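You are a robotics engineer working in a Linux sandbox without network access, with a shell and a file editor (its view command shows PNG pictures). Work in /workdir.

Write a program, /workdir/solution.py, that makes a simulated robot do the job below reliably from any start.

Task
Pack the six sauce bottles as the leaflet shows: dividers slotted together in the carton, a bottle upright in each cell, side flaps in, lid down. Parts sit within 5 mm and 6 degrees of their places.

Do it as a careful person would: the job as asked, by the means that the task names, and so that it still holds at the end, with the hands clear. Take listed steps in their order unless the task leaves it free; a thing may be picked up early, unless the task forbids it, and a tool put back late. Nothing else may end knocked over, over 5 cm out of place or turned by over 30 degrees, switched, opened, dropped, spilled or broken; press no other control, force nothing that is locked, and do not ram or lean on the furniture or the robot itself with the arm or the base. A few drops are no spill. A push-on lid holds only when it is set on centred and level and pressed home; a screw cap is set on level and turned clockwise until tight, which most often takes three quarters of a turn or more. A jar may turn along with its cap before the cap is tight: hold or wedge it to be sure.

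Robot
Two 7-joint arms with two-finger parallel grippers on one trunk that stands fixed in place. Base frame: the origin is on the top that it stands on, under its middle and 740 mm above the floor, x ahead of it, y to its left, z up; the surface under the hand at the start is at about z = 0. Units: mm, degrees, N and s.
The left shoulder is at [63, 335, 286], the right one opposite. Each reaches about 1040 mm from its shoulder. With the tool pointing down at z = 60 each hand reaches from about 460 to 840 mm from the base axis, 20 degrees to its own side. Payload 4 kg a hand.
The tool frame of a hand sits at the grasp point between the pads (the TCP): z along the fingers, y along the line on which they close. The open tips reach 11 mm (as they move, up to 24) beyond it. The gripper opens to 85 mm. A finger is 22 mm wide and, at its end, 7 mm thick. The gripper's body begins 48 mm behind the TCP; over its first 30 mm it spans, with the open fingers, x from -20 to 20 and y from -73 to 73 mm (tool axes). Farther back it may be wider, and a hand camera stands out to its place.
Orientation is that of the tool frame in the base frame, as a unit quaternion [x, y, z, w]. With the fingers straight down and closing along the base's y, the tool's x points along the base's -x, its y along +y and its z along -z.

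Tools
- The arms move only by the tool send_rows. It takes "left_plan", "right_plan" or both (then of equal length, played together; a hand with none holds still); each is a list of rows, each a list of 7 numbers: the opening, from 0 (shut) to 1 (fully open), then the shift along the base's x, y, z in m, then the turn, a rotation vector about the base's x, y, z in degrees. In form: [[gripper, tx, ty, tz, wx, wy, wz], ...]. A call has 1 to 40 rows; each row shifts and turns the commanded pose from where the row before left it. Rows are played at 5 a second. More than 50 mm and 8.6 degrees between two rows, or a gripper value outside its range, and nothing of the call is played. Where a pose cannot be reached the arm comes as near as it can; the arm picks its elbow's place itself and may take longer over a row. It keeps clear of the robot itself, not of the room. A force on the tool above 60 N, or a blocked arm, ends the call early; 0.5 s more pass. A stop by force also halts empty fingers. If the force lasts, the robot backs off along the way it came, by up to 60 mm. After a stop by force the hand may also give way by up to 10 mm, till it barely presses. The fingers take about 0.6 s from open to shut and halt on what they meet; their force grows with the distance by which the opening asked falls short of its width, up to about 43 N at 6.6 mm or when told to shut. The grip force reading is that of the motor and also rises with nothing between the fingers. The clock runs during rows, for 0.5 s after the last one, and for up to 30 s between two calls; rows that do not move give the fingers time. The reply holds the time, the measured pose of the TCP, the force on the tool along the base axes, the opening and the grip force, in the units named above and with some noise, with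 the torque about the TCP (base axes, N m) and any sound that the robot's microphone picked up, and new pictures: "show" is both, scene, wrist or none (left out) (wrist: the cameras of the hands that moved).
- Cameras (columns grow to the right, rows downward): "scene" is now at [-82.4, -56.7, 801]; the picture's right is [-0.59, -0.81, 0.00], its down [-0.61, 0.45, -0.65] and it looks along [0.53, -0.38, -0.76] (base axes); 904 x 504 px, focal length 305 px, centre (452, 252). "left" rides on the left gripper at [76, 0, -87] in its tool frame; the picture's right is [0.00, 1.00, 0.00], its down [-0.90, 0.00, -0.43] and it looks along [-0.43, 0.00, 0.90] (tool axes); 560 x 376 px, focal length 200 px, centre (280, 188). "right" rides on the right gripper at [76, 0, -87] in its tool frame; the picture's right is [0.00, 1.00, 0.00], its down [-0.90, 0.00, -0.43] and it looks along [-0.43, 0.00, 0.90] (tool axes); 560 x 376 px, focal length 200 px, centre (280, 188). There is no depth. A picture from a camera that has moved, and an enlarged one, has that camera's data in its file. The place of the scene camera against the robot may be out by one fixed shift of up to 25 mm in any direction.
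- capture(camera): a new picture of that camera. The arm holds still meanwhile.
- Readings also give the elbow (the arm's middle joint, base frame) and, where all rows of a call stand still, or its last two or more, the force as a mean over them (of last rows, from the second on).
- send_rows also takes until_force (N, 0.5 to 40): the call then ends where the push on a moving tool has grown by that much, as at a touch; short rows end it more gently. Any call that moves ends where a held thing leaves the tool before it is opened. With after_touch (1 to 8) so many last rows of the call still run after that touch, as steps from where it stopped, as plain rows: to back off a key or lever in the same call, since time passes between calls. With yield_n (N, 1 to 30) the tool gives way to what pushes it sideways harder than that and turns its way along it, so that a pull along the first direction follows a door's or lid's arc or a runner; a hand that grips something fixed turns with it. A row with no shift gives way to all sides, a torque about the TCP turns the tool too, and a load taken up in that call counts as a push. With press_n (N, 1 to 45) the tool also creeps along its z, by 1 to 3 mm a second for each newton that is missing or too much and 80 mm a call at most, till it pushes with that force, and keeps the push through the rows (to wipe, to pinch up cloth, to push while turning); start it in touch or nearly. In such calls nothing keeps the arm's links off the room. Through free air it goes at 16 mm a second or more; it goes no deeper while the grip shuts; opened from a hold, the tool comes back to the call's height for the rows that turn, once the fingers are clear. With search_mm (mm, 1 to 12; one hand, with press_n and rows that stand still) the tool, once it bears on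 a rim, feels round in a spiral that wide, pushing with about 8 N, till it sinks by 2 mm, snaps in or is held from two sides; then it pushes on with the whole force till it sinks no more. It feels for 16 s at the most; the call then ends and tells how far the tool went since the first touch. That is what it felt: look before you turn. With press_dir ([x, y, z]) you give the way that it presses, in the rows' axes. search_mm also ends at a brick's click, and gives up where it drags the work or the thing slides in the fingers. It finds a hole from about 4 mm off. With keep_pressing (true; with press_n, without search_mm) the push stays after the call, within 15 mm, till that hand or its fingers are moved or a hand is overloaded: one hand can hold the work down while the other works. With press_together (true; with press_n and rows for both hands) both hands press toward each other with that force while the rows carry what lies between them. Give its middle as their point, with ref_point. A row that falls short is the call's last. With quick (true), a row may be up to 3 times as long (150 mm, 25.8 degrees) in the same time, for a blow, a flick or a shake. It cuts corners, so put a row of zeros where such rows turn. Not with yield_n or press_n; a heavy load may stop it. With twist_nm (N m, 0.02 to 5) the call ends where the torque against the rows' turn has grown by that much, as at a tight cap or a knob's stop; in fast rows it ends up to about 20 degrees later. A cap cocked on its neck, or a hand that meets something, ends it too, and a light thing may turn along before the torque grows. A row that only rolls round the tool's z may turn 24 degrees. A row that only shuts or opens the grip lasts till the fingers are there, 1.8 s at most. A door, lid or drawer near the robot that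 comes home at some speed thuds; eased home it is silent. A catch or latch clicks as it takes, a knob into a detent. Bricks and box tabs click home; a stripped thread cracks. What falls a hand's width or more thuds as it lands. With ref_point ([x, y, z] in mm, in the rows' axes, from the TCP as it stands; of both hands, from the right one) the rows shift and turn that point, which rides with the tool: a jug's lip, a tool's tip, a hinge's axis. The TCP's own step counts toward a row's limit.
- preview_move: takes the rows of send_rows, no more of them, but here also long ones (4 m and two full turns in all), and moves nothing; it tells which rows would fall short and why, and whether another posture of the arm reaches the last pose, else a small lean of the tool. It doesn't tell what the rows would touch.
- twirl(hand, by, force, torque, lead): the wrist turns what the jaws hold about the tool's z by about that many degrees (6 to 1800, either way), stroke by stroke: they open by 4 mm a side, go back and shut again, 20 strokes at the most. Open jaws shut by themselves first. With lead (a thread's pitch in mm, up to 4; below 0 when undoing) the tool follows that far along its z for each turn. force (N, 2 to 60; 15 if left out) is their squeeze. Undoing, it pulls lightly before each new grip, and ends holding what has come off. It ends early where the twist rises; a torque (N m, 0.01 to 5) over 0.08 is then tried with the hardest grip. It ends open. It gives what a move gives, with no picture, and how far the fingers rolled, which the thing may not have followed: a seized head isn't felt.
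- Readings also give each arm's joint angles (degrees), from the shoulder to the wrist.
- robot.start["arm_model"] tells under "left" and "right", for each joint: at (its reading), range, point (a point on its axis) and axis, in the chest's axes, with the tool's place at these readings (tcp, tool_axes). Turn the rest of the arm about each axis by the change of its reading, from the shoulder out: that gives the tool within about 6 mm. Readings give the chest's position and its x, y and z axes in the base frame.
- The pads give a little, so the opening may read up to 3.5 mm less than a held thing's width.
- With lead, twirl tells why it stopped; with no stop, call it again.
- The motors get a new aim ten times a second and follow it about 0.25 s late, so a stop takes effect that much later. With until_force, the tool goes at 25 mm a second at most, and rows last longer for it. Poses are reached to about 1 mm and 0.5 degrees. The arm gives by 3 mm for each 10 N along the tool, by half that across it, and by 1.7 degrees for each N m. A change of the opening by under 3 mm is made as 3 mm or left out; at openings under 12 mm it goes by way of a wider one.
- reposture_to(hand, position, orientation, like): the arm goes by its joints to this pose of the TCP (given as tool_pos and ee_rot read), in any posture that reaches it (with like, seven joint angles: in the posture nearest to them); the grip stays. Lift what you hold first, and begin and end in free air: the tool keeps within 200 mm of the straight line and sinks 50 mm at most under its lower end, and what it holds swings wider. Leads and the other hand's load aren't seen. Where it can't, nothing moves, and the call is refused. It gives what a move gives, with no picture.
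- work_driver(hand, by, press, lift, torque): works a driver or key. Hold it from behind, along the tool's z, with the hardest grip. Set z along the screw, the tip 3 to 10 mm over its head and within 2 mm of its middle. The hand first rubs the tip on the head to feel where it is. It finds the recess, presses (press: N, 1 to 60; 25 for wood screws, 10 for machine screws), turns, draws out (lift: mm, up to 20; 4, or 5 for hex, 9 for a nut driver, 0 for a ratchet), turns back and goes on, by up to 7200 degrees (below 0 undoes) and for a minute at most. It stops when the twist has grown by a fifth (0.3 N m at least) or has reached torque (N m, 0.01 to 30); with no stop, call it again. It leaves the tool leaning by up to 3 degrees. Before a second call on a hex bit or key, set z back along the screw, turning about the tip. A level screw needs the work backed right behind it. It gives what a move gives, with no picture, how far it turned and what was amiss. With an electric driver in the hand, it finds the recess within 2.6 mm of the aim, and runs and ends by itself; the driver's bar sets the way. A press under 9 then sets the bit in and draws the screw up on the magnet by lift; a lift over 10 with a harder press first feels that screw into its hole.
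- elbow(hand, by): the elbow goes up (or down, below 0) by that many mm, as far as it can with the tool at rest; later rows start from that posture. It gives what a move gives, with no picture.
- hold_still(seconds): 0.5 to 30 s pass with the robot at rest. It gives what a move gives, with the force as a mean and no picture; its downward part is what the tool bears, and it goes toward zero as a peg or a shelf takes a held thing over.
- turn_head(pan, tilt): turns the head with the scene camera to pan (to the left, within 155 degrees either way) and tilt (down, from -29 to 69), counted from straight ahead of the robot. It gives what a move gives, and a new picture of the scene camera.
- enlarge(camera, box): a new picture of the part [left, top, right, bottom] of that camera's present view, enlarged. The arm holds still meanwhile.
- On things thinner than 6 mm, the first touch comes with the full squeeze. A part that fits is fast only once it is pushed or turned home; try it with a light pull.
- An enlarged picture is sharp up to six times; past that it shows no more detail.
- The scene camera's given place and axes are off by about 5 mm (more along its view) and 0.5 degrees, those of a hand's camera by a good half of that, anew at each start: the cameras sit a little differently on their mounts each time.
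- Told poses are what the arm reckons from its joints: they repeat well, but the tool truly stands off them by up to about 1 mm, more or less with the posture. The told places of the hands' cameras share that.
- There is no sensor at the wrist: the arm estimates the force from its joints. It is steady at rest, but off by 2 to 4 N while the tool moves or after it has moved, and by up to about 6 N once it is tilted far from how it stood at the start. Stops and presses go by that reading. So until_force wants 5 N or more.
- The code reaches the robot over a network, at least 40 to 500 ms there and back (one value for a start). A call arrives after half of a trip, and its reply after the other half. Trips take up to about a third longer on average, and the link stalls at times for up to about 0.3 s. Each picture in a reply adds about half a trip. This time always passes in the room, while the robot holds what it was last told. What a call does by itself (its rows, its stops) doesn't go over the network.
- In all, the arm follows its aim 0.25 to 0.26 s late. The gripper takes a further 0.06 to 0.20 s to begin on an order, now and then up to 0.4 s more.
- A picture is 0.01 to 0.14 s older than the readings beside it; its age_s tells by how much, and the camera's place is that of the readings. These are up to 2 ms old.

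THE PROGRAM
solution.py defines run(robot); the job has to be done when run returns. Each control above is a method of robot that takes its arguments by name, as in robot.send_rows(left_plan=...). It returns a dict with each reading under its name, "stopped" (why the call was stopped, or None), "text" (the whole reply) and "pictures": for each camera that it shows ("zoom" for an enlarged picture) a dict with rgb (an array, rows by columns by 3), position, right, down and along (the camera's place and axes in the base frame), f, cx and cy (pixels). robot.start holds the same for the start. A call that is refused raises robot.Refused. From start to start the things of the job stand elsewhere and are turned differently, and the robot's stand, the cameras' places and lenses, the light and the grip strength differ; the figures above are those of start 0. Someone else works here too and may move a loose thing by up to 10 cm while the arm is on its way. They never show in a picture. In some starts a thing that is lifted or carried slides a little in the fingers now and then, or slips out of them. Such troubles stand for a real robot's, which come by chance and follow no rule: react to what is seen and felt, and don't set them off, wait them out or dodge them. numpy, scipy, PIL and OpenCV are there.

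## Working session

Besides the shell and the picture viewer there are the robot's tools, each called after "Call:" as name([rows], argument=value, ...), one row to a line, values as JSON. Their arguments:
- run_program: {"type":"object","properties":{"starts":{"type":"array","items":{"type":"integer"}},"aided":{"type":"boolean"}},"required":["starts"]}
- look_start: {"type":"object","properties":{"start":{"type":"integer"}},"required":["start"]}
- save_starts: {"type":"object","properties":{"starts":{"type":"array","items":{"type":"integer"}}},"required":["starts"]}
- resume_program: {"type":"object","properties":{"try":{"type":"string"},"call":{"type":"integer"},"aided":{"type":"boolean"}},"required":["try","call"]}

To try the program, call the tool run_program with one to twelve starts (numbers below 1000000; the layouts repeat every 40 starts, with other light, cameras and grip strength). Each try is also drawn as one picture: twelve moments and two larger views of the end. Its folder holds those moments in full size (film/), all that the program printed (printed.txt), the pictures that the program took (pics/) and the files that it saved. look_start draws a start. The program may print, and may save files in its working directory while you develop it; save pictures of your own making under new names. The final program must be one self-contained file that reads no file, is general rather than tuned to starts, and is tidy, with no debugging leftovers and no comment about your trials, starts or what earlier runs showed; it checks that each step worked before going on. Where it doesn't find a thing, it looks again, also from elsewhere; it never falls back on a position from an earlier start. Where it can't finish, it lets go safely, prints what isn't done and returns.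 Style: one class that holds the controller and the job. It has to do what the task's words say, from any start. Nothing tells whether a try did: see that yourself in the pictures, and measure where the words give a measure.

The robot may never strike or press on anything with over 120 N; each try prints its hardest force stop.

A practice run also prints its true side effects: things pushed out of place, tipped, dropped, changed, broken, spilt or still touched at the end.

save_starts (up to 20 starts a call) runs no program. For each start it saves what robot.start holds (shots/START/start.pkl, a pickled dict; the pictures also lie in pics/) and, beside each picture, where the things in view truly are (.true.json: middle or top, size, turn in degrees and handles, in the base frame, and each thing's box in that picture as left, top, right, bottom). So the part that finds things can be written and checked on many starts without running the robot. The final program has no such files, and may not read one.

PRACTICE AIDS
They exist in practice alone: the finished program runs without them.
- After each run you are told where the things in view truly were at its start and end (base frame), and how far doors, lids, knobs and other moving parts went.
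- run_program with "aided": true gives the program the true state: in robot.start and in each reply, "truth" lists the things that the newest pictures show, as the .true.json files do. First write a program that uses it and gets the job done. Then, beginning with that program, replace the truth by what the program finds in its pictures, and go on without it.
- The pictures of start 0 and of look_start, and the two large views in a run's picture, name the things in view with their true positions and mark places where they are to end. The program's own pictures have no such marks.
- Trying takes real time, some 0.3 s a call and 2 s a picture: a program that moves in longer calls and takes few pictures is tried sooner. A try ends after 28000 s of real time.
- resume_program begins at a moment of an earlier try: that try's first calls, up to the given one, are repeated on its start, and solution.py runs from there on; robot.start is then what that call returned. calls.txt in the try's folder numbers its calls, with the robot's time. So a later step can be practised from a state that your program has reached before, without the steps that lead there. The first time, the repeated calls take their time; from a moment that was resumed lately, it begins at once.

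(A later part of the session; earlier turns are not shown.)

```bash
cd /workdir && ls && ls runs | tail -20 && cat dev/p2.py
```

```text
dev
pics
runs
shots
solution.py
start0
021_start66
021_start7
021_start8
021_start9
022_start26
022_start8
023_start8
024_start26
025_start123
025_start129
025_start130
025_start136
025_start137
025_start138
025_start139
025_start140
025_start145
025_start151
025_start154
025_start158
"""Packs six sauce bottles into a carton: dividers, bottles, side flaps, lid.

The right arm does the work and its hand camera does the seeing; the left arm is parked.
Lengths are in mm and angles in degrees. A pose is a 4 x 4 matrix in the base frame, a box is
(pose of its middle, half sizes), and a grasp is the tool's pose in the frame of a part's foot.
The carton's state is (x, y, yaw, lid, first flap, second flap), with the lid on its +y side.
The rest's state is (x, y, yaw, lengthwise offset of the next divider).
"""
import itertools
from types import SimpleNamespace

import cv2
import numpy as np
from scipy.spatial.transform import Rotation

UPPER_ARM, FOREARM, WRIST = 421.0, 314.0, 309.5
JAWS, TIP, PAD = 85.0, 24.0, 12.0  # full opening; finger tips and pad middles beyond the TCP
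JOINT_LOW = np.array([-170, -100, 20, -150, 10, -200])  # all joints but the third, which is planned at 0
JOINT_HIGH = np.array([95, 120, 144, 150, 113, 200])
DOWN = np.diag([1.0, -1.0, -1.0, 1.0])
CRUISE = 250.0  # height that clears the open lid
CELLS = [(-58, 29), (58, 29), (0, 29), (-58, -29), (58, -29), (0, -29)]
DIVIDERS = [SimpleNamespace(half=84.5, slot=45, seat=(0, 0, 3, 0), grips=(0, -52, 52)),
            SimpleNamespace(half=55.5, slot=0, seat=(-29, 0, 3, 90), grips=(-20, 20, -30, 30, -39, 39)),
            SimpleNamespace(half=55.5, slot=-45, seat=(29, 0, 3, 90), grips=(-20, 20, -30, 30, -39, 39))]
CARTON_SPREAD = (20, 20, 10, 10, 10, 10)
REST_SPREAD = (20, 20, 10, 2)
SEATED = 16.0  # a part may have slid this far down the fingers when it meets the carton's floor


class BottlePacker:
    def __init__(self, robot):
        self.robot = robot
        self.reading = robot.start
        self.shoulder, self.left_shoulder = (
            np.add(robot.start["chest position"], [*robot.start["arm_model"][hand]["point"][0][:2], 0])
            for hand in ("right", "left"))
        self.opening = JAWS
        self.mount = np.zeros(6)
        self.carton = np.array([0.0, 0.0, 0.0, 112.0, 118.0, 118.0])
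        self.rest = None
        self.bottles = []
        self.seated = 0
        self.filled = []
        self.load = None
        self.setbacks = 0

    # ------------------------------------------------------------------ shapes

    @staticmethod
    def frame(x=0, y=0, z=0, rz=0, ry=0, rx=0):
        (cz, cy, cx), (sz, sy, sx) = np.cos(np.radians([rz, ry, rx])), np.sin(np.radians([rz, ry, rx]))
        return np.array([[cz * cy, cz * sy * sx - sz * cx, cz * sy * cx + sz * sx, x],
                         [sz * cy, sz * sy * sx + cz * cx, sz * sy * cx - cz * sx, y],
                         [-sy, cy * sx, cy * cx, z],
                         [0, 0, 0, 1]])

    @staticmethod
    def apply(pose, points):
        return np.asarray(points) @ pose[:3, :3].T + pose[:3, 3]

    def above(self, pose, height):
        return self.frame(z=height) @ pose

    def standing(self, state):
        return self.frame(state[0], state[1], 0, state[2])

    def pivoted(self, grasp, tilt):
        return grasp @ self.frame(z=PAD, ry=tilt) @ self.frame(z=-PAD)

    def lid_frame(self, state, angle):
        return self.standing(state) @ self.frame(0, 58, 115.5, rx=90 - angle)

    def carton_boxes(self, state):
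        base = self.standing(state)
        boxes = [(base @ self.frame(z=1.5), (87, 58, 1.5))]
        boxes += [(base @ self.frame(y=58 * side, z=57), (88.5, 1.5, 57)) for side in (-1, 1)]
        boxes += [(base @ self.frame(x=87 * side, z=55.5), (1.5, 56.5, 55.5)) for side in (-1, 1)]
        boxes.append((self.lid_frame(state, state[3]) @ self.frame(0, 0.5, 58), (88.2, 1.5, 58.4)))
        for side, angle in zip((-1, 1), state[4:]):
            flap = base @ self.frame(87 * side, 0, 112.5, ry=side * (angle - 90))
            boxes.append((flap @ self.frame(z=22.5), (1.5, 54.2, 23)))
        return boxes

    def divider_stand(self, state, index):
        return self.standing(state) @ self.frame(state[3] * (index == self.seated), DIVIDERS[index].slot, 8)

    def divider_boxes(self, foot, index):
        return [(foot @ self.frame(z=42), (DIVIDERS[index].half, 1.5, 42))]

    def rest_boxes(self, state):
        base = self.standing(state)
        boxes = [(base @ self.frame(z=4), (42, 70, 4))]
        boxes += [(base @ self.frame(x, y, 16), (8, length, 8)) for x in (-34, 34)
                  for y, length in ((-59, 11), (-22.5, 19.5), (22.5, 19.5), (59, 11))]
        for index in range(self.seated + bool(self.load), len(DIVIDERS)):
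            boxes += self.divider_boxes(self.divider_stand(state, index), index)
        return boxes

    def bottle_boxes(self, foot):
        return [(foot @ self.frame(z=35), (22, 22, 35)), (foot @ self.frame(z=87), (12, 12, 17))]

    def loose_boxes(self, without=None):
        return [box for spot in self.bottles if spot is not without for box in self.bottle_boxes(self.frame(*spot))]

    @staticmethod
    def hand_spans(width):
        """Low and high corners, in the tool frame, of boxes round the fingers, palm, camera, wrist and links."""
        half = width / 2
        spans = [(-11, 11, half + 7, -14, 24), (-7.5, 7.5, half + 13, -17, 17), (-14, 14, half + 16, -38, -15),
                 (-20, 20, half + 18, -85, -38), (-54, 97, 15, -130, -80), (-38, 38, 38, -130, -88),
                 (-42, 77, 46, -175, -130), (-42, 42, 42, -350, -175)]
        knuckle = 62 + half / 4
        spans += [(-12, 12, np.interp(z, (-92, -76, -62, -22), (42, knuckle, knuckle, half + 31)), z - 4, z + 4)
                  for z in range(-88, -23, 8)]
        spans = np.array(spans)
        return spans[:, [0, 2, 3]] * [1, -1, 1], spans[:, [1, 2, 4]]

    def cloud(self, boxes, spacing):
        clouds = []
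        for pose, half in boxes:
            step = max(spacing, min(half) / 2)
            axes = [np.linspace(-size, size, int(2 * size / step) + 2) if size > 4 else [0.0] for size in half]
            clouds.append(self.apply(pose, np.stack(np.meshgrid(*axes), -1).reshape(-1, 3)))
        return np.concatenate(clouds)

    def obstacles(self, without=None):
        """Points of all that the hand has to keep off: carton, contents, loose bottles, mast and arm bases."""
        base = self.standing(self.carton)
        boxes = self.carton_boxes(self.carton) + self.loose_boxes(without)
        for index in range(self.seated):
            boxes += self.divider_boxes(base @ self.frame(*DIVIDERS[index].seat), index)
        for cell in self.filled:
            boxes += self.bottle_boxes(base @ self.frame(*cell, 3))
        boxes += [(self.frame(z=105), (85, 32, 15)), (self.frame(z=115, ry=-14) @ self.frame(z=250), (32, 32, 250))]
        angle, height = np.mgrid[0:6.2:0.4, 60:700:25].reshape(2, -1)
        columns = [np.c_[x + 72 * np.cos(angle), y + 72 * np.sin(angle), height]
                   for x, y, _ in (self.shoulder, self.left_shoulder)]
        cloud = np.concatenate([self.cloud(boxes, 7), *columns])
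        return cloud[cloud[:, 2] > 55]

    # ------------------------------------------------------------------ seeing

    def look(self):
        """A white-balanced picture of the hand camera, its colour layers and what the hand hides in it."""
        shot = self.robot.capture(camera="right")["pictures"]["right"]
        rgb = cv2.GaussianBlur(shot["rgb"].astype(np.float32), (0, 0), 0.7) + 2
        tint = np.log(rgb / rgb[..., 1:2]).reshape(-1, 3)
        cast = np.abs(tint).max(1)
        rgb /= np.exp(np.median(tint[cast <= max(0.15, np.percentile(cast, 5))], axis=0))
        red, yellow = np.log(rgb[..., 0] / rgb[..., 1]), np.log(rgb[..., 1] / rgb[..., 2])
        pose = np.eye(4)
        pose[:3] = np.transpose([shot[key] for key in ("right", "down", "along", "position")])
        blind = [(self.tool() @ self.frame(*(low + high) / 2), (high - low) / 2 + 2)
                 for low, high in zip(*self.hand_spans(self.width())) if high[0] < 40]
        if self.load:
            foot = self.tool() @ np.linalg.inv(self.load.grasp)
            blind += [(foot @ middle, np.add(half, (14, 3, 10))) for middle, half in self.load.boxes]
        return SimpleNamespace(
            rgb=rgb, card=np.minimum.reduce([(yellow - 0.06) / 0.2, red / 0.12, (0.5 - red) / 0.1]).clip(0, 1),
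            yellow=rgb[..., 1] - rgb[..., 2], red=red - 0.8 * yellow.clip(0),
            pose=pose, blind=blind, focal=shot["f"], centre=np.array([shot["cx"], shot["cy"]]) - 0.5)

    def camera(self, view):
        return view.pose @ self.frame(*self.mount)

    def sample(self, view, layer, points):
        """The layer's values where a two-dimensional array of points shows; NaN outside the picture."""
        local = self.apply(np.linalg.inv(self.camera(view)), points)
        pixels = local[..., :2] / local[..., 2:].clip(1) * view.focal + view.centre
        return cv2.remap(layer, pixels.clip(-9, 9999).astype(np.float32), None, cv2.INTER_LINEAR,
                         borderValue=(np.nan,) * 3)

    @staticmethod
    def covered(eye, points, boxes):
        """Whether the rays from the eye through the points meet a box."""
        hit = np.zeros(points.shape[:-1], bool)
        for pose, half in boxes:
            origin, ray = (eye - pose[:3, 3]) @ pose[:3, :3], (points - eye) @ pose[:3, :3] + 1e-9
            middle, spread = -origin / ray, np.abs(half / ray)
            hit |= (middle + spread).min(-1) > (middle - spread).max(-1).clip(0)
        return hit

    def outline(self, eye, boxes):
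        """Points on the boxes' silhouettes: box number, place in the unit box, place in the room, outward normal."""
        edges = []
        for owner, (pose, half) in enumerate(boxes):
            origin = (eye - pose[:3, 3]) @ pose[:3, :3]
            for axis, first, second in itertools.product(range(3), (-1, 1), (-1, 1)):
                signs = np.roll([0, first, second], axis)
                if (signs * origin > half).sum() == 1:
                    count = int(half[axis] / 2) + 1
                    spots = signs + np.outer((np.arange(count) * 2 + 1) / count - 1, np.eye(3)[axis])
                    normal = np.cross(np.eye(3)[axis], signs * half - origin)
                    normal *= np.sign(normal @ (signs * half)) / np.linalg.norm(normal)
                    edges.append(([owner] * count, np.c_[spots, np.ones(count)], self.apply(pose, spots * half),
                                  [pose[:3, :3] @ normal] * count))
        return [np.concatenate(column) for column in zip(*edges)]

    def trace(self, view, boxes, others, reach):
        """Seeks the border of the card colour within so many pixels of the boxes' free outline."""
        camera = self.camera(view)
        eye = camera[:3, 3]
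        owners, spots, points, normals = self.outline(eye, boxes)
        pixel = ((points - eye) @ camera[:3, 2]).clip(1)[:, None] / view.focal
        outward = pixel * normals
        free = ~self.covered(eye, points + np.multiply.outer([0.3, 1.5, 3], outward), boxes + others).any(0)
        free &= ~self.covered(eye, points + np.multiply.outer([-4, 0, 4], outward), view.blind).any(0)
        steps = np.arange(-reach - 4, reach + 4.1, 0.5)
        lines = points[:, None] + steps[:, None] * outward[:, None]
        card, yellow = self.sample(view, view.card, lines), self.sample(view, view.yellow, lines)
        free &= np.isfinite(card[:, np.abs(steps) <= 4]).all(1)
        steps = steps[4:-4]
        gate = np.nan_to_num(card[:, 2:-6] - card[:, 8:]).clip(0)
        drop = np.nan_to_num(yellow[:, 3:-5] - yellow[:, 5:-3]).clip(0)
        peak = np.argmax(gate ** 2 * drop ** 0.5 * np.exp(-(steps / reach) ** 2 / 2), axis=1)
        weight = drop ** 4 * (np.abs(steps - steps[peak, None]) <= 1.5) + 1e-9
        found = free & (gate[np.arange(len(peak)), peak] > 0.35)
        return SimpleNamespace(owners=owners[found], spots=spots[found], expected=free.sum(),
                               planes=(normals @ camera[:3, :3] / pixel)[found],
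                               offset=(weight @ steps / weight.sum(1))[found])

    def fit(self, views, model, state, spread, others, reaches=(8, 4, 2, 2), calibrate=False):
        """Moves a model onto the card borders in the views. Gives its state and the share of its outline that fits.

        With calibrate, the camera's place on the hand is fitted as well.
        """
        size = len(state)
        start = np.r_[state, self.mount] if calibrate else np.array(state, float)
        spread = np.r_[spread, [3] * 3, [0.4] * 3] if calibrate else np.array(spread, float)

        def offsets(trial, traces):
            if calibrate:
                self.mount = trial[size:]
            poses = np.array([pose * [*half, 1] for pose, half in model(trial[:size])])
            return np.concatenate([
                np.einsum("ni,nij,nj->n", edge.planes, (np.linalg.inv(self.camera(view)) @ poses)[edge.owners, :3],
                          edge.spots) for view, edge in zip(views, traces)])

        values = start
        for reach in reaches:
            traces = [self.trace(view, model(values[:size]), others, reach) for view in views]
            slopes = np.transpose([offsets(values + step, traces) for step in np.eye(len(values)) * 0.01]) / 0.01
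            seen = np.concatenate([edge.offset for edge in traces])
            change = np.zeros(len(values))
            for scale in np.geomspace(reach, 0.5, 6):
                weighted = slopes.T / (1 + ((seen - slopes @ change) / scale) ** 2) / 2
                change = np.linalg.solve(weighted @ slopes + np.diag(spread ** -2),
                                         weighted @ seen - (values - start) / spread ** 2)
            values = values + change
            misses = np.abs(seen - offsets(values, traces))
        return values[:size], (misses < 1.2).sum() / (sum(edge.expected for edge in traces) + 10)

    def search(self, views, model, shape, spread, others):
        """Finds a card model anywhere in reach: votes of the card colour give guesses, their fits decide."""
        step = 10
        floor = np.mgrid[-450:900:step, -900:1000:step, :1].T[0] + [*self.shoulder[:2], 0]
        core = [(pose, np.maximum(np.subtract(half, 6), 1)) for pose, half in model([0, 0, 0, *shape])]
        inside = self.cloud(core, 30)
        cards = []
        for view in views:
            pixels = np.indices(view.card.shape[::-1]).T
            rays = np.dstack([pixels - view.centre, np.full(view.card.shape, view.focal)])
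            hidden = self.covered(view.pose[:3, 3], self.apply(view.pose, rays), view.blind + others)
            cards.append(np.where(hidden, np.float32("nan"), view.card))
        layers = []
        for height in range(0, int(inside[:, 2].max()) + step, step):
< truncated lines 295-648 >
... rest=2)

    def travel(self, goal, opening=None):
        """Rises and crosses over to the pose raised above the goal."""
        goal = self.raised(goal)
        if self.raised(self.tool())[2, 3] > self.tool()[2, 3] + 5:
            self.rise()
        ways = (self.sweep, self.reposture) if self.load else (self.reposture, self.sweep)
        if not any(way(goal) for way in ways):
            raise RuntimeError("the arm finds no way to its next place")
        self.move(goal, opening=opening, rest=2)

    def station(self, azimuth, turn=0, out=380):
        return self.frame(*self.shoulder[:2], 500, azimuth) @ self.frame(out, rz=turn) @ DOWN

    def park_left(self):
        lift = np.clip(350 - self.reading["left_tool_pos"][2], 0, 400)
        self.robot.send_rows(left_plan=[[1.0, 0.0, 0.0, float(lift) / 10000, 0.0, 0.0, 0.0]] * 10)
        pose = self.frame(*self.left_shoulder[:2], 500, 55) @ self.frame(380) @ DOWN
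        self.reading = self.robot.reposture_to(
            hand="left", position=pose[:3, 3].tolist(),
            orientation=Rotation.from_matrix(pose[:3, :3]).as_quat().tolist(),
            like=np.insert(self.posture(self.station(-55)), 2, 0).tolist())

    # ------------------------------------------------------------------ handling parts

    def take(self, foot, plan, boxes, width):
        """Grips a part that is right below the hand, checks the grip and lifts the part clear of its place."""
        pick = foot @ plan.grasp
        way = [self.frame(*plan.aside, 35) @ pick, self.above(pick, 28)]
        self.move(*way, speed=60)
        try:
            if self.feel(pick) > 4:
                raise RuntimeError("the fingers met something above a part")
            self.move(opening=0, rest=4)
            if not 0.6 * width < self.width() < width + 2:
                self.move(opening=width + 18, rest=3)
                raise RuntimeError("the fingers missed a part")
            grasp = np.linalg.inv(foot) @ self.tool()
            grasp = self.frame(grasp[0, 3], 0, grasp[2, 3]) @ DOWN @ self.frame(ry=np.degrees(np.arcsin(grasp[0, 2])))
            self.load = SimpleNamespace(grasp=grasp, boxes=boxes, width=width, way=way, pick=self.tool(),
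                                        gripped=(self.look(), self.tool(), grasp))
        finally:
            self.move(*way[::-1], speed=60)

    def release(self, opening):
        self.load = None
        self.play(opening=opening, rest=4)

    def put_back(self):
        """Sets the held part down where it was taken."""
        load = self.load
        self.travel(load.way[0])
        self.move(self.above(load.way[0], 40))
        self.move(*load.way, speed=60)
        self.feel(load.pick, beyond=2)
        self.release(load.width + 14)
        self.move(*load.way[::-1], speed=60)

    def at_seat(self, seat, height=0, *nudge):
        """The tool's pose that holds the load this high above a seat in the carton."""
        return self.standing(self.carton) @ seat @ self.frame(z=height) @ self.frame(*nudge) @ self.load.grasp

    def hover(self, plan):
        """Brings the load over its seat, looking at the carton on the way. Gives the last view."""
        if plan.merit < -5:
            self.put_back()
            raise RuntimeError("the hand has no room to set the part in")
        self.travel(self.at_seat(plan.seat))
        self.see_carton()
        self.move(self.at_seat(plan.seat, 160), rest=2)
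        return self.see_carton()

    def lower(self, seat, nudges):
        """Feels the load down to its seat. Where it catches, lifts it a little and tries it nudged aside."""
        height = self.feel(self.at_seat(seat), beyond=4)
        for nudge in nudges:
            if height > SEATED:
                self.move(self.above(self.tool(), 4), self.at_seat(seat, height + 5, *nudge), speed=25)
                height = self.feel(self.at_seat(seat, 0, *nudge), beyond=4, force=10)
        return height <= SEATED

    # ------------------------------------------------------------------ the job

    def pick_divider(self):
        index = self.seated
        plan = self.plan_divider(index)
        if plan.merit < -8:
            raise RuntimeError("the hand has no room at the next divider")
        over = self.divider_stand(self.rest, index) @ plan.turn @ plan.grasp
        views = []
        for side in (-120, 120):
            if self.raised(over @ self.frame(y=side))[2, 3] > CRUISE + TIP:
                self.travel(over @ self.frame(y=side), opening=20)
                views.append(self.look())
        self.travel(self.frame(*plan.aside) @ over, opening=20)
        self.see_rest(views + [self.look()])
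        self.move(self.frame(*plan.aside, 75) @ self.divider_stand(self.rest, index) @ plan.turn @ plan.grasp, rest=2)
        self.see_rest(views + [self.look()])
        self.take(self.divider_stand(self.rest, index) @ plan.turn, plan, self.divider_boxes(np.eye(4), index), 3)

    def enter_divider(self, seat):
        """Dips the divider askew into the carton's mouth and turns it straight, so that its ends miss the rim.

        A divider that has swung in the fingers shoves the carton along as it turns; the grasp is corrected by that.
        """
        skew = (0, 0, 0, 36 if self.seated else 30)
        self.move(self.at_seat(seat, 150, *skew), self.at_seat(seat, 135, *skew), speed=60)
        if self.feel(self.at_seat(seat, 102, *skew), self.at_seat(seat, 96)) > 4:
            return False
        before = self.standing(self.carton) @ seat
        self.see_carton()
        shoved = (np.linalg.inv(before) @ self.standing(self.carton) @ seat)[0, 3]
        self.load.grasp = self.pivoted(self.load.grasp, -np.degrees(shoved / 72))
        self.move(self.at_seat(seat, 96), speed=25)
        return True

    def pack_divider(self):
        if not self.load:
            self.pick_divider()
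        nudges = [(1, 0), (-1, 0), (0, 0), (2, 1), (-2, -1), (0, 0), (1, -2), (-1, 2), (0, 0)]
        for _ in range(3):
            plan = self.plan_divider_seat(self.seated, self.load.grasp, self.obstacles())
            self.hover(plan)
            if self.enter_divider(plan.seat) and self.lower(plan.seat, nudges):
                break
        else:
            self.put_back()
            raise RuntimeError("a divider does not go down to the carton's floor")
        if not self.seated and (shift := self.roomier_shift()).any():
            self.play(self.above(self.tool(), 2), self.frame(*shift, 2) @ self.tool(), speed=30)
            self.carton[:2] += (self.tool() - self.at_seat(plan.seat))[:2, 3]
        self.release(14)
        self.seated += 1
        self.rest[3] = 0
        self.rise()

    def pick_bottle(self):
        plans = []
        for spot in sorted(self.bottles, key=lambda spot: np.linalg.norm(spot - self.shoulder[:2])):
            plans.append(self.plan_bottle(spot))
            if plans[-1].merit > 1:
                break
        if not plans:
            raise RuntimeError("a bottle is nowhere to be seen")
        plan = max(plans, key=lambda plan: plan.merit)
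        if plan.merit < -5:
            raise RuntimeError("the hand cannot get at a bottle")
        self.travel(self.frame(*plan.spot + plan.aside) @ plan.turn @ plan.grasp, opening=46)
        spot = self.see_cap(plan.spot, 15)
        self.move(self.frame(*spot + plan.aside, 50) @ plan.turn @ plan.grasp, rest=2)
        spot = self.see_cap(spot, 15)
        self.bottles = [other for other in self.bottles if other is not plan.spot]
        self.take(self.frame(*spot) @ plan.turn, plan, self.bottle_boxes(np.eye(4)), 26.4)

    def pack_bottle(self):
        if not self.load:
            self.pick_bottle()
        for attempt in range(4):
            plan = self.plan_cell(self.load.grasp, self.obstacles())
            planned = self.load.grasp
            self.load.grasp = self.see_slip(self.hover(plan))
            if abs(self.load.grasp[0, 2] - planned[0, 2]) < 0.05:
                self.move(self.at_seat(plan.seat, 135), speed=60)
                if self.lower(plan.seat, [(5, 0), (-5, 0)] if attempt > 1 else []):
                    break
        else:
            self.put_back()
            raise RuntimeError("a bottle does not go down into its cell")
        self.release(34)
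        self.rise()
        self.see_cap((self.standing(self.carton) @ plan.seat)[:2, 3], 14)
        self.filled.append(plan.cell)

    def fold_flap(self, side):
        """Sweeps a side flap inward with the shut fingers and holds it flat while the crease sets."""
        hinge = self.apply(self.standing(self.carton), [side * 70, 0, 0]) - self.shoulder
        radial = np.degrees(np.arctan2(hinge[1], hinge[0])) - self.carton[2]
        cloud = self.obstacles()
        plans = []
        for lean, heading in itertools.product((0, 8, 16, 24, 32), range(0, 360, 90)):
            attitude = self.frame(rz=radial, ry=lean) @ self.frame(rz=heading - radial) @ DOWN
            corner = np.abs(attitude[2, :2]) @ (11, 7)
            path = [self.frame(side * x, -10, z + corner) @ attitude @ self.frame(z=-TIP)
                    for x, z in ((142, 175), (142, 127), (125, 127), (102, 137), (85, 137), (68, 131), (62, 114))]
            merit = self.merit(self.standing(self.carton) @ path, 0, cloud[cloud[:, 2] > 158])
            plans.append((merit - lean / 8 - heading % 180 / 90, path))
        path = max(plans, key=lambda plan: plan[0])[1]
        self.travel(self.standing(self.carton) @ path[0], opening=0)
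        self.see_carton()
        path = self.standing(self.carton) @ path
        self.move(path[0])
        self.move(*path[1:-1], speed=50)
        if self.feel(path[-1], force=10) > 6:
            raise RuntimeError("a side flap does not fold flat")
        self.reading = self.robot.hold_still(seconds=8)
        self.move(self.above(self.tool(), 20), speed=20)
        self.carton[4 + (side > 0)] = 36
        self.see_hinges(self.circle(self.carton[:2], [0]))

    def lid_poses(self, heading, swing, lean, offset):
        """The tool's poses by the lid's angle: pinching its edge, and pushing on its back with the open fingers."""
        def pinching(angle):
            return (self.lid_frame(self.carton, angle) @ self.frame(offset, 0, 104, ry=swing)
                    @ self.frame(rz=heading) @ DOWN)

        def pushing(angle):
            attitude = self.frame(rz=self.carton[2], rx=-lean * (1 - angle / 60)) @ self.frame(ry=swing)
            touch = self.apply(self.lid_frame(self.carton, angle), [offset, 1.5, 100])
            return self.frame(*touch) @ attitude @ self.frame(-11 * np.sign(swing), -20, 21, heading) @ DOWN

        return pinching, pushing

    def close_lid(self):
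        """Eases the lid over the sprung-back flaps by its edge, then presses it flat while the crease sets."""
        cloud = self.obstacles()
        cloud = cloud[np.linalg.norm(cloud[:, :2] - self.carton[:2], axis=1) > 140]

        def astride(pinching):
            return self.frame(*(pinching(self.carton[3]) - pinching(90))[:3, 3]) @ pinching(90)

        def rate(choice):
            pinching, pushing = self.lid_poses(*choice)
            path = [self.above(astride(pinching), 60), astride(pinching), pinching(90), pinching(66),
                    pushing(55), pushing(30), pushing(0)]
            return self.merit(path, 40, cloud) - np.abs(choice[1:]) @ (0.1, 0.05, 0.03)

        choices = itertools.product((0, 180), (0, -15, 15, -30, 30), (0, 20), (0, -45, 45))
        pinching, pushing = self.lid_poses(*max(choices, key=rate))
        self.travel(astride(pinching), opening=50)
        self.see_carton()
        if self.carton[3] > 55:
            self.move(astride(pinching), pinching(90), speed=50)
            self.move(opening=0, rest=5)
            thickness = self.width()
            if not 1.5 < thickness < 6:
                self.release(50)
                raise RuntimeError("the fingers missed the lid")
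            angle, deadline = 90, self.reading["t"] + 300
            while angle > 66 and self.reading["t"] < deadline:
                step = int(self.width() < thickness + 1.5)  # wait while the flaps' resistance pries the fingers open
                self.play(pinching(angle - step), start=pinching(angle), rest=1 if step else 10)
                angle -= step
            self.play(self.frame(*self.lid_frame(self.carton, angle)[:3, 1] * -5) @ pinching(angle), opening=14, rest=2)
            self.play(pushing(55), opening=40, speed=50)
        self.move(*[pushing(angle) for angle in range(55, 0, -10)], opening=40, speed=50)
        self.feel(pushing(-4), force=10, speed=10)
        self.reading = self.robot.hold_still(seconds=20)
        flat = (self.tool() - pushing(0))[2, 3] < 6
        self.move(*[pushing(angle) for angle in (10, 20, 30, 40)], speed=12)
        self.carton[3:] = 27, 3, 3
        if not flat:
            raise RuntimeError("the lid does not go flat")
        self.see_hinges(self.circle(self.carton[:2], [-45, 45]))

    def achieve(self, done, step, *arguments):
        """Repeats a step until it has worked; after each setback the hand rises and looks at everything anew."""
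        for self.setbacks in range(5):
            try:
                if self.setbacks:
                    self.survey()
                if not done():
                    step(*arguments)
                if done():
                    return True
            except (RuntimeError, self.robot.Refused) as trouble:
                print(f"Setback: {trouble}")
        return False

    def withdraw(self):
        try:
            if self.load:
                self.put_back()
            self.travel(self.station(-20))
        except (RuntimeError, self.robot.Refused) as trouble:
            print(f"The hand could not withdraw: {trouble}")

    def run(self):
        steps = [("parking the left arm", lambda: self.reading["left_tool_pos"][1] > self.left_shoulder[1] + 250,
                  self.park_left),
                 ("finding the parts", lambda: self.rest is not None, self.survey)]
        steps += [(f"divider {count}", lambda count=count: self.seated >= count, self.pack_divider)
                  for count in range(1, len(DIVIDERS) + 1)]
        steps += [(f"bottle {count}", lambda count=count: len(self.filled) >= count, self.pack_bottle)
                  for count in range(1, len(CELLS) + 1)]
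        steps += [("first side flap", lambda: self.carton[4] < 70, self.fold_flap, -1),
                  ("second side flap", lambda: self.carton[5] < 70, self.fold_flap, 1),
                  ("lid", lambda: self.carton[3] < 35, self.close_lid)]
        while steps and self.achieve(*steps[0][1:]):
            steps.pop(0)
        self.withdraw()
        if steps:
            print("Not done: " + ", ".join(step[0] for step in steps))
        else:
            print(f"Packed. The lid was pressed flat; its crease has sprung back by {self.carton[3]:.0f} degrees.")


def run(robot):
    BottlePacker(robot).run()
```

```bash
cd /workdir && cat dev/aid2.py && cat dev/dump.py && ls dev
```

```text
import pickle, time, traceback
np.set_printoptions(precision=1,suppress=True,linewidth=200)
class Spy:
    def __init__(s,robot,o): s.r=robot; s.o=o; s.start=robot.start; s.Refused=robot.Refused; s.n=0
    def __getattr__(s,name):
        def call(**k):
            try: r=getattr(s.r,name)(**k)
            except s.Refused as e: s.n+=1; s.o.log.append((name,k,{})); s.o.note('!! REFUSED',name,str(e)[:150],k.get('position'),np.round(k.get('like',0))); raise
            s.n+=1; s.o.seen(name,k,r); return r
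        return call
class Logged(BottlePacker):
    """Runs the unaided controller; the truth, where given, is only written to the log."""
    def __init__(s,robot):
        s.T={}; s.log=[]; s.pics=[]; s.t0=time.time(); s.lines=[]; s.states={}
        BottlePacker.__init__(s,Spy(robot,s)); s.seen('start',{},robot.start)
    def seen(s,name,k,r):
        new={}
        for t in r.get('truth',[]): new.setdefault(t['name'],[]).append(t)
        s.T.update(new)
        s.log.append((name,k,{a:b for a,b in r.items() if a not in('pictures','arm_model')}))
        if name=='capture':
            p=dict(list(r['pictures'].values())[0]); p['rgb']=cv2.imencode('.png',p['rgb'])[1]
            s.pics.append(dict(kind='/'.join(f.name for f in traceback.extract_stack()[-5:-3]),pic=p,T=dict(s.T),call=s.robot.n,state=s.state(),reading={a:b for a,b in s.reading.items() if a.startswith('right')}))
        if r.get('stopped') and 'until_force' not in k or r.get('heard') or 'out of reach' in r.get('text',''):
            s.note('!!',name,(r.get('stopped') or '')[:70],r.get('heard'),'REACH' if 'out of reach' in r['text'] else '',r.get('right_tool_pos'),r.get('right_joint angles'))
    def state(s):
        d={k:getattr(s,k) for k in 'opening mount carton rest bottles seated filled setbacks'.split()}
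        d['load']=s.load and SimpleNamespace(**{k:v for k,v in vars(s.load).items() if k!='gripped'})
        return pickle.loads(pickle.dumps(d))
    def note(s,*a): s.lines.append(' '.join(map(str,(s.robot.n,'p%d'%(len(s.pics)-1),s.reading['t'],*a))))
    def cerr(s):
        try:
            t=s.T['bottle carton'][0]; e=s.carton-[*t['centre'][:2],t['yaw']]+[0] if 0 else s.carton-[*t['centre'][:2],t['yaw'],*[s.T['bottle carton '+k][0]['now'] for k in('lid','first side flap','second side flap')]]
            e[2]=(e[2]+90)%180-90; return e
        except KeyError: return np.zeros(6)
    def part(s):
        p=s.tool()[:3,3]-[0,0,50]; c=[t for k in('long divider','short divider','sauce bottle') for t in s.T.get(k,[])]
        return min(c,key=lambda t:np.linalg.norm(t['centre']-p)) if c else None
    def herr(s):
        t=s.part()
        if not t or not s.load: return ''
        f=s.tool()@np.linalg.inv(s.load.grasp); return 'inhand',s.apply(np.linalg.inv(f),t['centre'])-[0,0,52 if s.load.width>9 else 42],'tilt',t['tilt']
    def search(s,*a):
        t=time.process_time(); r=super().search(*a); s.note('search',r[0],'%.2f'%r[1],'cpu %.0f'%(time.process_time()-t)); return r
    def survey(s):
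        try: super().survey()
        finally: s.note('SURVEY cerr',s.cerr(),'mount',s.mount,'rest',s.rest,[(t['centre'][:2],t['yaw']+90) for t in s.T.get('divider rest',[])],'bottles',np.round(s.bottles).tolist(),s.filled)
    def confirm(s,q,*a): s.q=q; (q<a[0]+.05) and s.note('low support',a[1],'%.2f'%q); super().confirm(q,*a)
    def see_carton(s):
        old=s.carton; v=super().see_carton(); e=s.cerr()
        if np.abs(e[:3]).max()>1.6 or np.abs(e[3:]).max()>12 or np.abs(old-s.carton)[:3].max()>3: s.note('see_carton change',s.carton-old,'err',e,'%.2f'%s.q)
        return v
    def see_hinges(s,v): super().see_hinges(v); s.note('hinges',s.carton,'err',s.cerr())
    def take(s,foot,plan,*a):
        s.note('TAKE',foot[:2,3],'merit %.1f'%plan.merit,'tilt %.0f'%np.degrees(np.arcsin(plan.grasp[0,2])),'aside',plan.aside); super().take(foot,plan,*a)
    def see_slip(s,v):
        g=super().see_slip(v)
        if g is not s.load.grasp: s.note('SLIP seen %.0f'%np.degrees(np.arcsin(g[0,2])-np.arcsin(s.load.grasp[0,2])),'%.0f'%(g-s.load.grasp)[2,3],*s.herr())
        return g
    def hover(s,plan): v=super().hover(plan); s.note('hover %.1f'%plan.merit,*s.herr()); return v
    def feel(s,*a,**k):
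        h=super().feel(*a,**k)
        if h>3: s.note('feel %.1f'%h,(s.tool()-a[-1])[:2,3]@a[-1][:2,:2],*s.herr())
        return h
    def put_back(s): s.note('PUT BACK'); super().put_back()
    def roomier_shift(s): t=time.process_time(); r=super().roomier_shift(); r.any() and s.note('shift',r,'cpu %.0f'%(time.process_time()-t)); return r
    def achieve(s,done,step,*a):
        def logged(*a):
            try: step(*a)
            except RuntimeError as e: s.note('TROUBLE',e); raise
        return super().achieve(done,logged,*a)
def run(robot):
    a=Logged(robot)
    try: a.run()
    finally: a.note('END rt %.0f cpu %.0f'%(time.time()-a.t0,time.process_time())); pickle.dump((a.pics,a.log),open('data.pkl','wb')); open('log.txt','w').write('\n'.join(a.lines)+'\n')
import sys,pickle,cv2,numpy as np,os
def load(run):
    P,L=pickle.load(open(f'/workdir/runs/{run}/data.pkl','rb'))[:2]
    for p in P: p['pic']['rgb']=cv2.imdecode(p['pic']['rgb'],1)
    return P,L
def sheet(ims,cols,out='/workdir/dev/o.png',k=1,g=1):
    H,W=376,560; o=[]
    for im in ims:
        if im.shape[:2]!=(H,W):
            s=min(H/im.shape[0],W/im.shape[1]); r=cv2.resize(im,None,fx=s,fy=s,interpolation=cv2.INTER_AREA); im=np.zeros((H,W,3),'u1'); im[:r.shape[0],:r.shape[1]]=r[:H,:W]
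        o.append((255*(im/255.)**g).astype('u1'))
    while len(o)%cols: o.append(o[0]*0)
    M=np.vstack([np.hstack(o[i:i+cols]) for i in range(0,len(o),cols)])
    if k!=1: M=cv2.resize(M,None,fx=k,fy=k,interpolation=cv2.INTER_AREA if k<1 else cv2.INTER_CUBIC)
    cv2.imwrite(out,M[...,::-1])
if __name__=='__main__':
    P,L=load(sys.argv[1])
    if len(sys.argv)==2: print([(i,p['kind']) for i,p in enumerate(P)])
    else:
        ims=[]
        for i in map(int,sys.argv[3:]):
            im=P[i]['pic']['rgb'].copy(); cv2.putText(im,f"{i} {P[i]['kind']}",(5,15),0,.5,(255,255,0)); ims.append(im)
        sheet(ims,int(sys.argv[2]),k=float(os.environ.get('K',1)),g=float(os.environ.get('G',1)))
aid1.py
aid2.py
base.py
col.py
dump.py
kin.py
layouts.py
m0.png
m12.png
m18.png
m24.png
m30.png
m36.png
m6.png
mont.py
o.png
o2.png
o3.png
p1.py
p2.py
plantest.py
plantest2.py
plot.py
sheet.py
slide.py
slide2.py
t.py
tab.py
v2.py
v3.py
v4.py
v5.py
v6.py
v7.py
v8.py
v9.py
vis.py
vt.py
```

```bash
cd /workdir && sed -n 255,470p dev/p2.py
```

```text
        """Finds a card model anywhere in reach: votes of the card colour give guesses, their fits decide."""
        step = 10
        floor = np.mgrid[-450:900:step, -900:1000:step, :1].T[0] + [*self.shoulder[:2], 0]
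        core = [(pose, np.maximum(np.subtract(half, 6), 1)) for pose, half in model([0, 0, 0, *shape])]
        inside = self.cloud(core, 30)
        cards = []
        for view in views:
            pixels = np.indices(view.card.shape[::-1]).T
            rays = np.dstack([pixels - view.centre, np.full(view.card.shape, view.focal)])
            hidden = self.covered(view.pose[:3, 3], self.apply(view.pose, rays), view.blind + others)
            cards.append(np.where(hidden, np.float32("nan"), view.card))
        layers = []
        for height in range(0, int(inside[:, 2].max()) + step, step):
            votes = np.ma.masked_invalid([self.sample(view, card, floor + [0, 0, height])
                                          for view, card in zip(views, cards)])
            layers.append((votes.mean(0) + votes.min(0)).filled(0.5) / 2)
        guesses = []
        for yaw in range(0, 360, 10):
            cells = np.rint(self.apply(self.frame(rz=yaw), inside) / step).astype(int)
            score = sum(np.roll(layers[z], (-y, -x), (0, 1)) for x, y, z in cells) / len(cells)
            peaks = score == cv2.dilate(score, np.ones((5, 5)))
            peaks &= (score > 0.27) & (np.linalg.norm(floor - [*self.shoulder[:2], 0], axis=-1) < 760)
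            guesses += [(value, [*spot[:2], yaw, *shape]) for value, spot in zip(score[peaks], floor[peaks])]
        fits = [self.fit(views, model, guess, spread, others, (8, 4, 2)) for _, guess in sorted(guesses)[-24:]]
        return max(fits, key=lambda fit: fit[1], default=(None, 0))

    def caps(self, view):
        """Where the red patches of a view would stand as bottle caps, and their sizes as a share of a cap's."""
        camera = self.camera(view)
        mask = cv2.morphologyEx((view.red > 0.3).astype(np.uint8), cv2.MORPH_OPEN, np.ones((3, 3)))
        count, labels = cv2.connectedComponents(mask)
        found = []
        for label in range(1, count):
            pixels = np.argwhere(labels == label)[:, ::-1]
            rays = np.c_[(pixels - view.centre) / view.focal, np.ones(len(pixels))]
            lengths = np.linalg.norm(rays, axis=1)
            ray = camera[:3, :3] @ (lengths ** -4 @ rays)
            ray /= np.linalg.norm(ray)
            if ray[2] < -0.3 and pixels.min() > 0 and (pixels.max(0) + 1 < labels.shape[::-1]).all():
                distance = (92.5 - camera[2, 3]) / ray[2]
                area = (lengths ** -3).sum() * (distance / view.focal) ** 2
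                size = area / (547 * -ray[2] + 555 * np.hypot(*ray[:2]))
                if 0.35 < size < 1.7:
                    found.append((camera[:2, 3] + distance * ray[:2], size))
        return found

    def find_bottles(self, views):
        """Keeps the caps on which at least two views agree, as packed or as loose bottles."""
        sightings = np.reshape([spot for view in views for spot, _ in self.caps(view)], (-1, 2))
        loose = []
        while len(sightings):
            near = np.linalg.norm(sightings - sightings[:, None], axis=-1) < 10
            group = sightings[near[near.sum(1).argmax()]]
            if len(group) < 2:
                break
            spot = np.median(group, axis=0)
            sightings = sightings[np.linalg.norm(sightings - spot, axis=1) > 35]
            local = (spot - self.carton[:2]) @ self.standing(self.carton)[:2, :2]
            if (np.abs(local) > (88, 58)).any():
                loose.append(spot)
            elif self.seated == len(DIVIDERS):
                self.filled += [cell for cell in self.free_cells() if np.linalg.norm(local - cell) < 10]
        self.bottles = loose[:self.bottles_due()]

    def free_cells(self):
        return [cell for cell in CELLS if cell not in self.filled]

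    def bottles_due(self):
        return len(self.free_cells()) - (bool(self.load) and self.seated == len(DIVIDERS))

    def confirm(self, support, needed, thing):
        """Each setback has been followed by a new survey, so it takes less to confirm what that found."""
        if support < max(needed - 0.1 * self.setbacks, 0.35):
            raise RuntimeError(f"{thing} is not where it was")

    def see_carton(self):
        view = self.look()
        others = self.rest_boxes(self.rest) + self.loose_boxes()
        state, support = self.fit([view], self.carton_boxes, self.carton, CARTON_SPREAD, others, (12, 6, 3, 2))
        self.confirm(support, 0.62, "the carton")
        self.carton = state
        return view

    def see_hinges(self, views):
        """Fits the carton anew, trying the whole range of each of its hinges."""
        others = self.rest_boxes(self.rest) + self.loose_boxes()
        for hinge in (3, 4, 5):
            trials = [np.r_[self.carton[:hinge], angle, self.carton[hinge + 1:]]
                      for angle in (self.carton[hinge], 30, 60, 90, 115, 140, 165)]
            fits = [self.fit(views, self.carton_boxes, trial, CARTON_SPREAD, others, (10, 4, 2)) for trial in trials]
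            state, support = max(fits, key=lambda fit: fit[1])
            self.carton = state if support > fits[0][1] + 0.02 else fits[0][0]

    def see_rest(self, views):
        others = self.carton_boxes(self.carton) + self.loose_boxes()
        state, _ = self.fit(views, self.rest_boxes, self.rest, REST_SPREAD, others)
        self.confirm(self.fit(views[-1:], self.rest_boxes, state, REST_SPREAD, others, (2,))[1], 0.5, "the rest")
        self.rest = state

    def see_cap(self, spot, within):
        """The place of the cap near the spot; the spot itself where the cap shows only in part."""
        for seen, size in self.caps(self.look()):
            if np.linalg.norm(seen - spot) < within:
                return seen if 0.85 < size < 1.35 else spot
        raise RuntimeError("a bottle is not where it should be")

    def see_slip(self, view):
        """How far the held bottle has swung and slid in the fingers since the picture of its grip."""
        profile = [(3, 104), (10, 104), (13.2, 100), (13.2, 84), (11, 78), (23.5, 55), (23.5, 32), (23.5, 10)]
        radius, height = (np.interp(np.arange(0, 7, 0.1), range(8), column) for column in zip(*profile))
        skin = np.array([np.c_[radius * np.cos(angle), radius * np.sin(angle), height]
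                         for angle in np.linspace(-0.7, 0.7, 9)])

        def colours(picture, tool, grasp):
            return np.sqrt(self.sample(picture, picture.rgb, self.apply(tool @ np.linalg.inv(grasp), skin))).ravel()

        first_view, first_tool, grasp = self.load.gripped
        before = colours(first_view, first_tool, grasp)
        trials = [self.frame(z=slide) @ self.pivoted(grasp, tilt) for tilt in range(-18, 19) for slide in range(13)]
        likeness = [np.corrcoef(before, colours(view, self.tool(), trial))[0, 1] for trial in trials]
        unchanged = np.corrcoef(before, colours(view, self.tool(), self.load.grasp))[0, 1]
        return trials[np.argmax(likeness)] if max(likeness) > unchanged + 0.05 else self.load.grasp

    def circle(self, spot, headings=(-110, 0, 110)):
        """Views of a spot from above, with the camera turned to each of the headings."""
        radial = np.degrees(np.arctan2(*(spot - self.shoulder[:2])[::-1]))
        views = []
        for heading in headings:
            poses = [self.frame(*spot, 114, radial + heading + turn) @ DOWN @ self.frame(ry=tilt)
                     @ self.frame(-34, 0, -170 - self.hanging())
                     for turn, tilt in itertools.product((0, 20, -20, 40, -40, 90, -90, 180), (0, 10, -10, 20, -20))]
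            self.travel(max(poses, key=lambda pose: min(self.slack([pose]), 1)))
            views.append(self.look())
        return views

    def survey(self):
        """Finds the carton, the rest and the bottles; while one is missing, it looks from further places."""
        views = []
        for azimuths, turn, out in ((range(80, -60, -27), 90, 380), (range(-100, 80, 35), 0, 340),
                                    (range(70, -70, -27), -90, 460)):
            for azimuth in azimuths:
                self.travel(self.station(azimuth, turn, out), opening=0 if self.load else JAWS)
                views.append(self.look())
            state, support = self.search(views, self.carton_boxes, self.carton[3:], CARTON_SPREAD, [])
            if support > 0.3:
                views += self.circle(state[:2])
                state, support = self.fit(views, self.carton_boxes, state, CARTON_SPREAD, [], (12, 8, 4, 2, 2), True)
            missing = "the carton" if support < 0.6 else None
            if missing:
                self.mount = np.zeros(6)
                continue
            self.carton = state
            self.find_bottles(views)
            if self.seated + bool(self.load) < len(DIVIDERS):
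                others = self.carton_boxes(self.carton) + self.loose_boxes()
                state, support = self.search(views, self.rest_boxes, [0], REST_SPREAD, others)
                missing = "the next divider" if support < 0.5 else None
                if missing:
                    continue
                self.rest = state
            self.see_hinges(views[-3:])
            if len(self.bottles) == self.bottles_due():
                break
        if missing:
            raise RuntimeError(f"{missing} is nowhere to be seen")

    # ------------------------------------------------------------------ planning

    def posture(self, poses):
        """Joint angles for tool poses, with the elbow straight above the line from shoulder to wrist."""
        wrist = poses[..., :3, 3] - WRIST * poses[..., :3, 2] - self.shoulder
        azimuth = np.arctan2(wrist[..., 1], wrist[..., 0])
        bend = ((wrist ** 2).sum(-1) - UPPER_ARM ** 2 - FOREARM ** 2) / (2 * UPPER_ARM * FOREARM)
        elbow = np.arccos(np.clip(bend, -1, 1))
        lean = (np.arctan2(np.hypot(wrist[..., 0], wrist[..., 1]), wrist[..., 2])
                - np.arctan2(FOREARM * np.sin(elbow), UPPER_ARM + FOREARM * np.cos(elbow)))
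        forearm = Rotation.from_euler("ZY", np.stack([azimuth, lean + elbow], -1)).as_matrix()
        local = np.swapaxes(forearm, -1, -2) @ poses[..., :3, :3]
        roll = np.arctan2(-local[..., 1, 2], local[..., 0, 2])
        pitch = np.arccos(np.clip(local[..., 2, 2], -1, 1))
        spin = np.arctan2(local[..., 2, 1], local[..., 2, 0])
        return np.degrees(np.stack([azimuth, lean, elbow, roll, pitch, spin], -1))

    def slack(self, poses):
        """The least angle that a joint has to spare along the poses."""
        joints = self.posture(np.array(poses))
        joints[:, -1] = np.unwrap(joints[:, -1], period=360)
        return np.minimum(joints - JOINT_LOW, JOINT_HIGH - joints).min()

    def room(self, poses, width, cloud):
        """The least gap between the hand and the cloud along the poses; the finger tips may come nearer."""
        low, high = self.hand_spans(width)
        least = 30.0
        for pose in poses:
            local = (cloud - pose[:3, 3]) @ pose[:3, :3]
            local = local[(np.abs(local[:, :2]) < (126, 100)).all(1) & (local[:, 2] < 54)]
            gaps = np.maximum(low.T[:, None] - local.T[..., None], local.T[..., None] - high.T[:, None]).max(0)
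            gaps[:, :2] += 5
            least = gaps.min(initial=least)
        return least

    def merit(self, poses, width, cloud):
        """Rates a path by its room and slack: about 8 where both are ample, below 0 where the hand would touch."""
        slack = self.slack(poses)
        if slack < 0:
            return slack - 100
        room = self.room(poses, width, cloud)
        spin = abs(self.posture(poses[0])[-1])
        return min(slack * 3, room, 8) + min(slack, room, 30) / 30 - spin / 200 - max(spin - 165, 0) / 10

    def best(self, feet, grasp, width, cloud, aside=(0, 0)):
        """The merit and number of the foot pose from which a part is best raised, or onto which it is lowered."""
        steps = [self.frame(), self.frame(z=28)] + [self.frame(*aside, z) for z in (35, 60, 85, 110, 140, 235)]
        merits = [self.merit([step @ foot @ grasp for step in steps], width, cloud) for foot in feet]
        return max(merits), int(np.argmax(merits))
```

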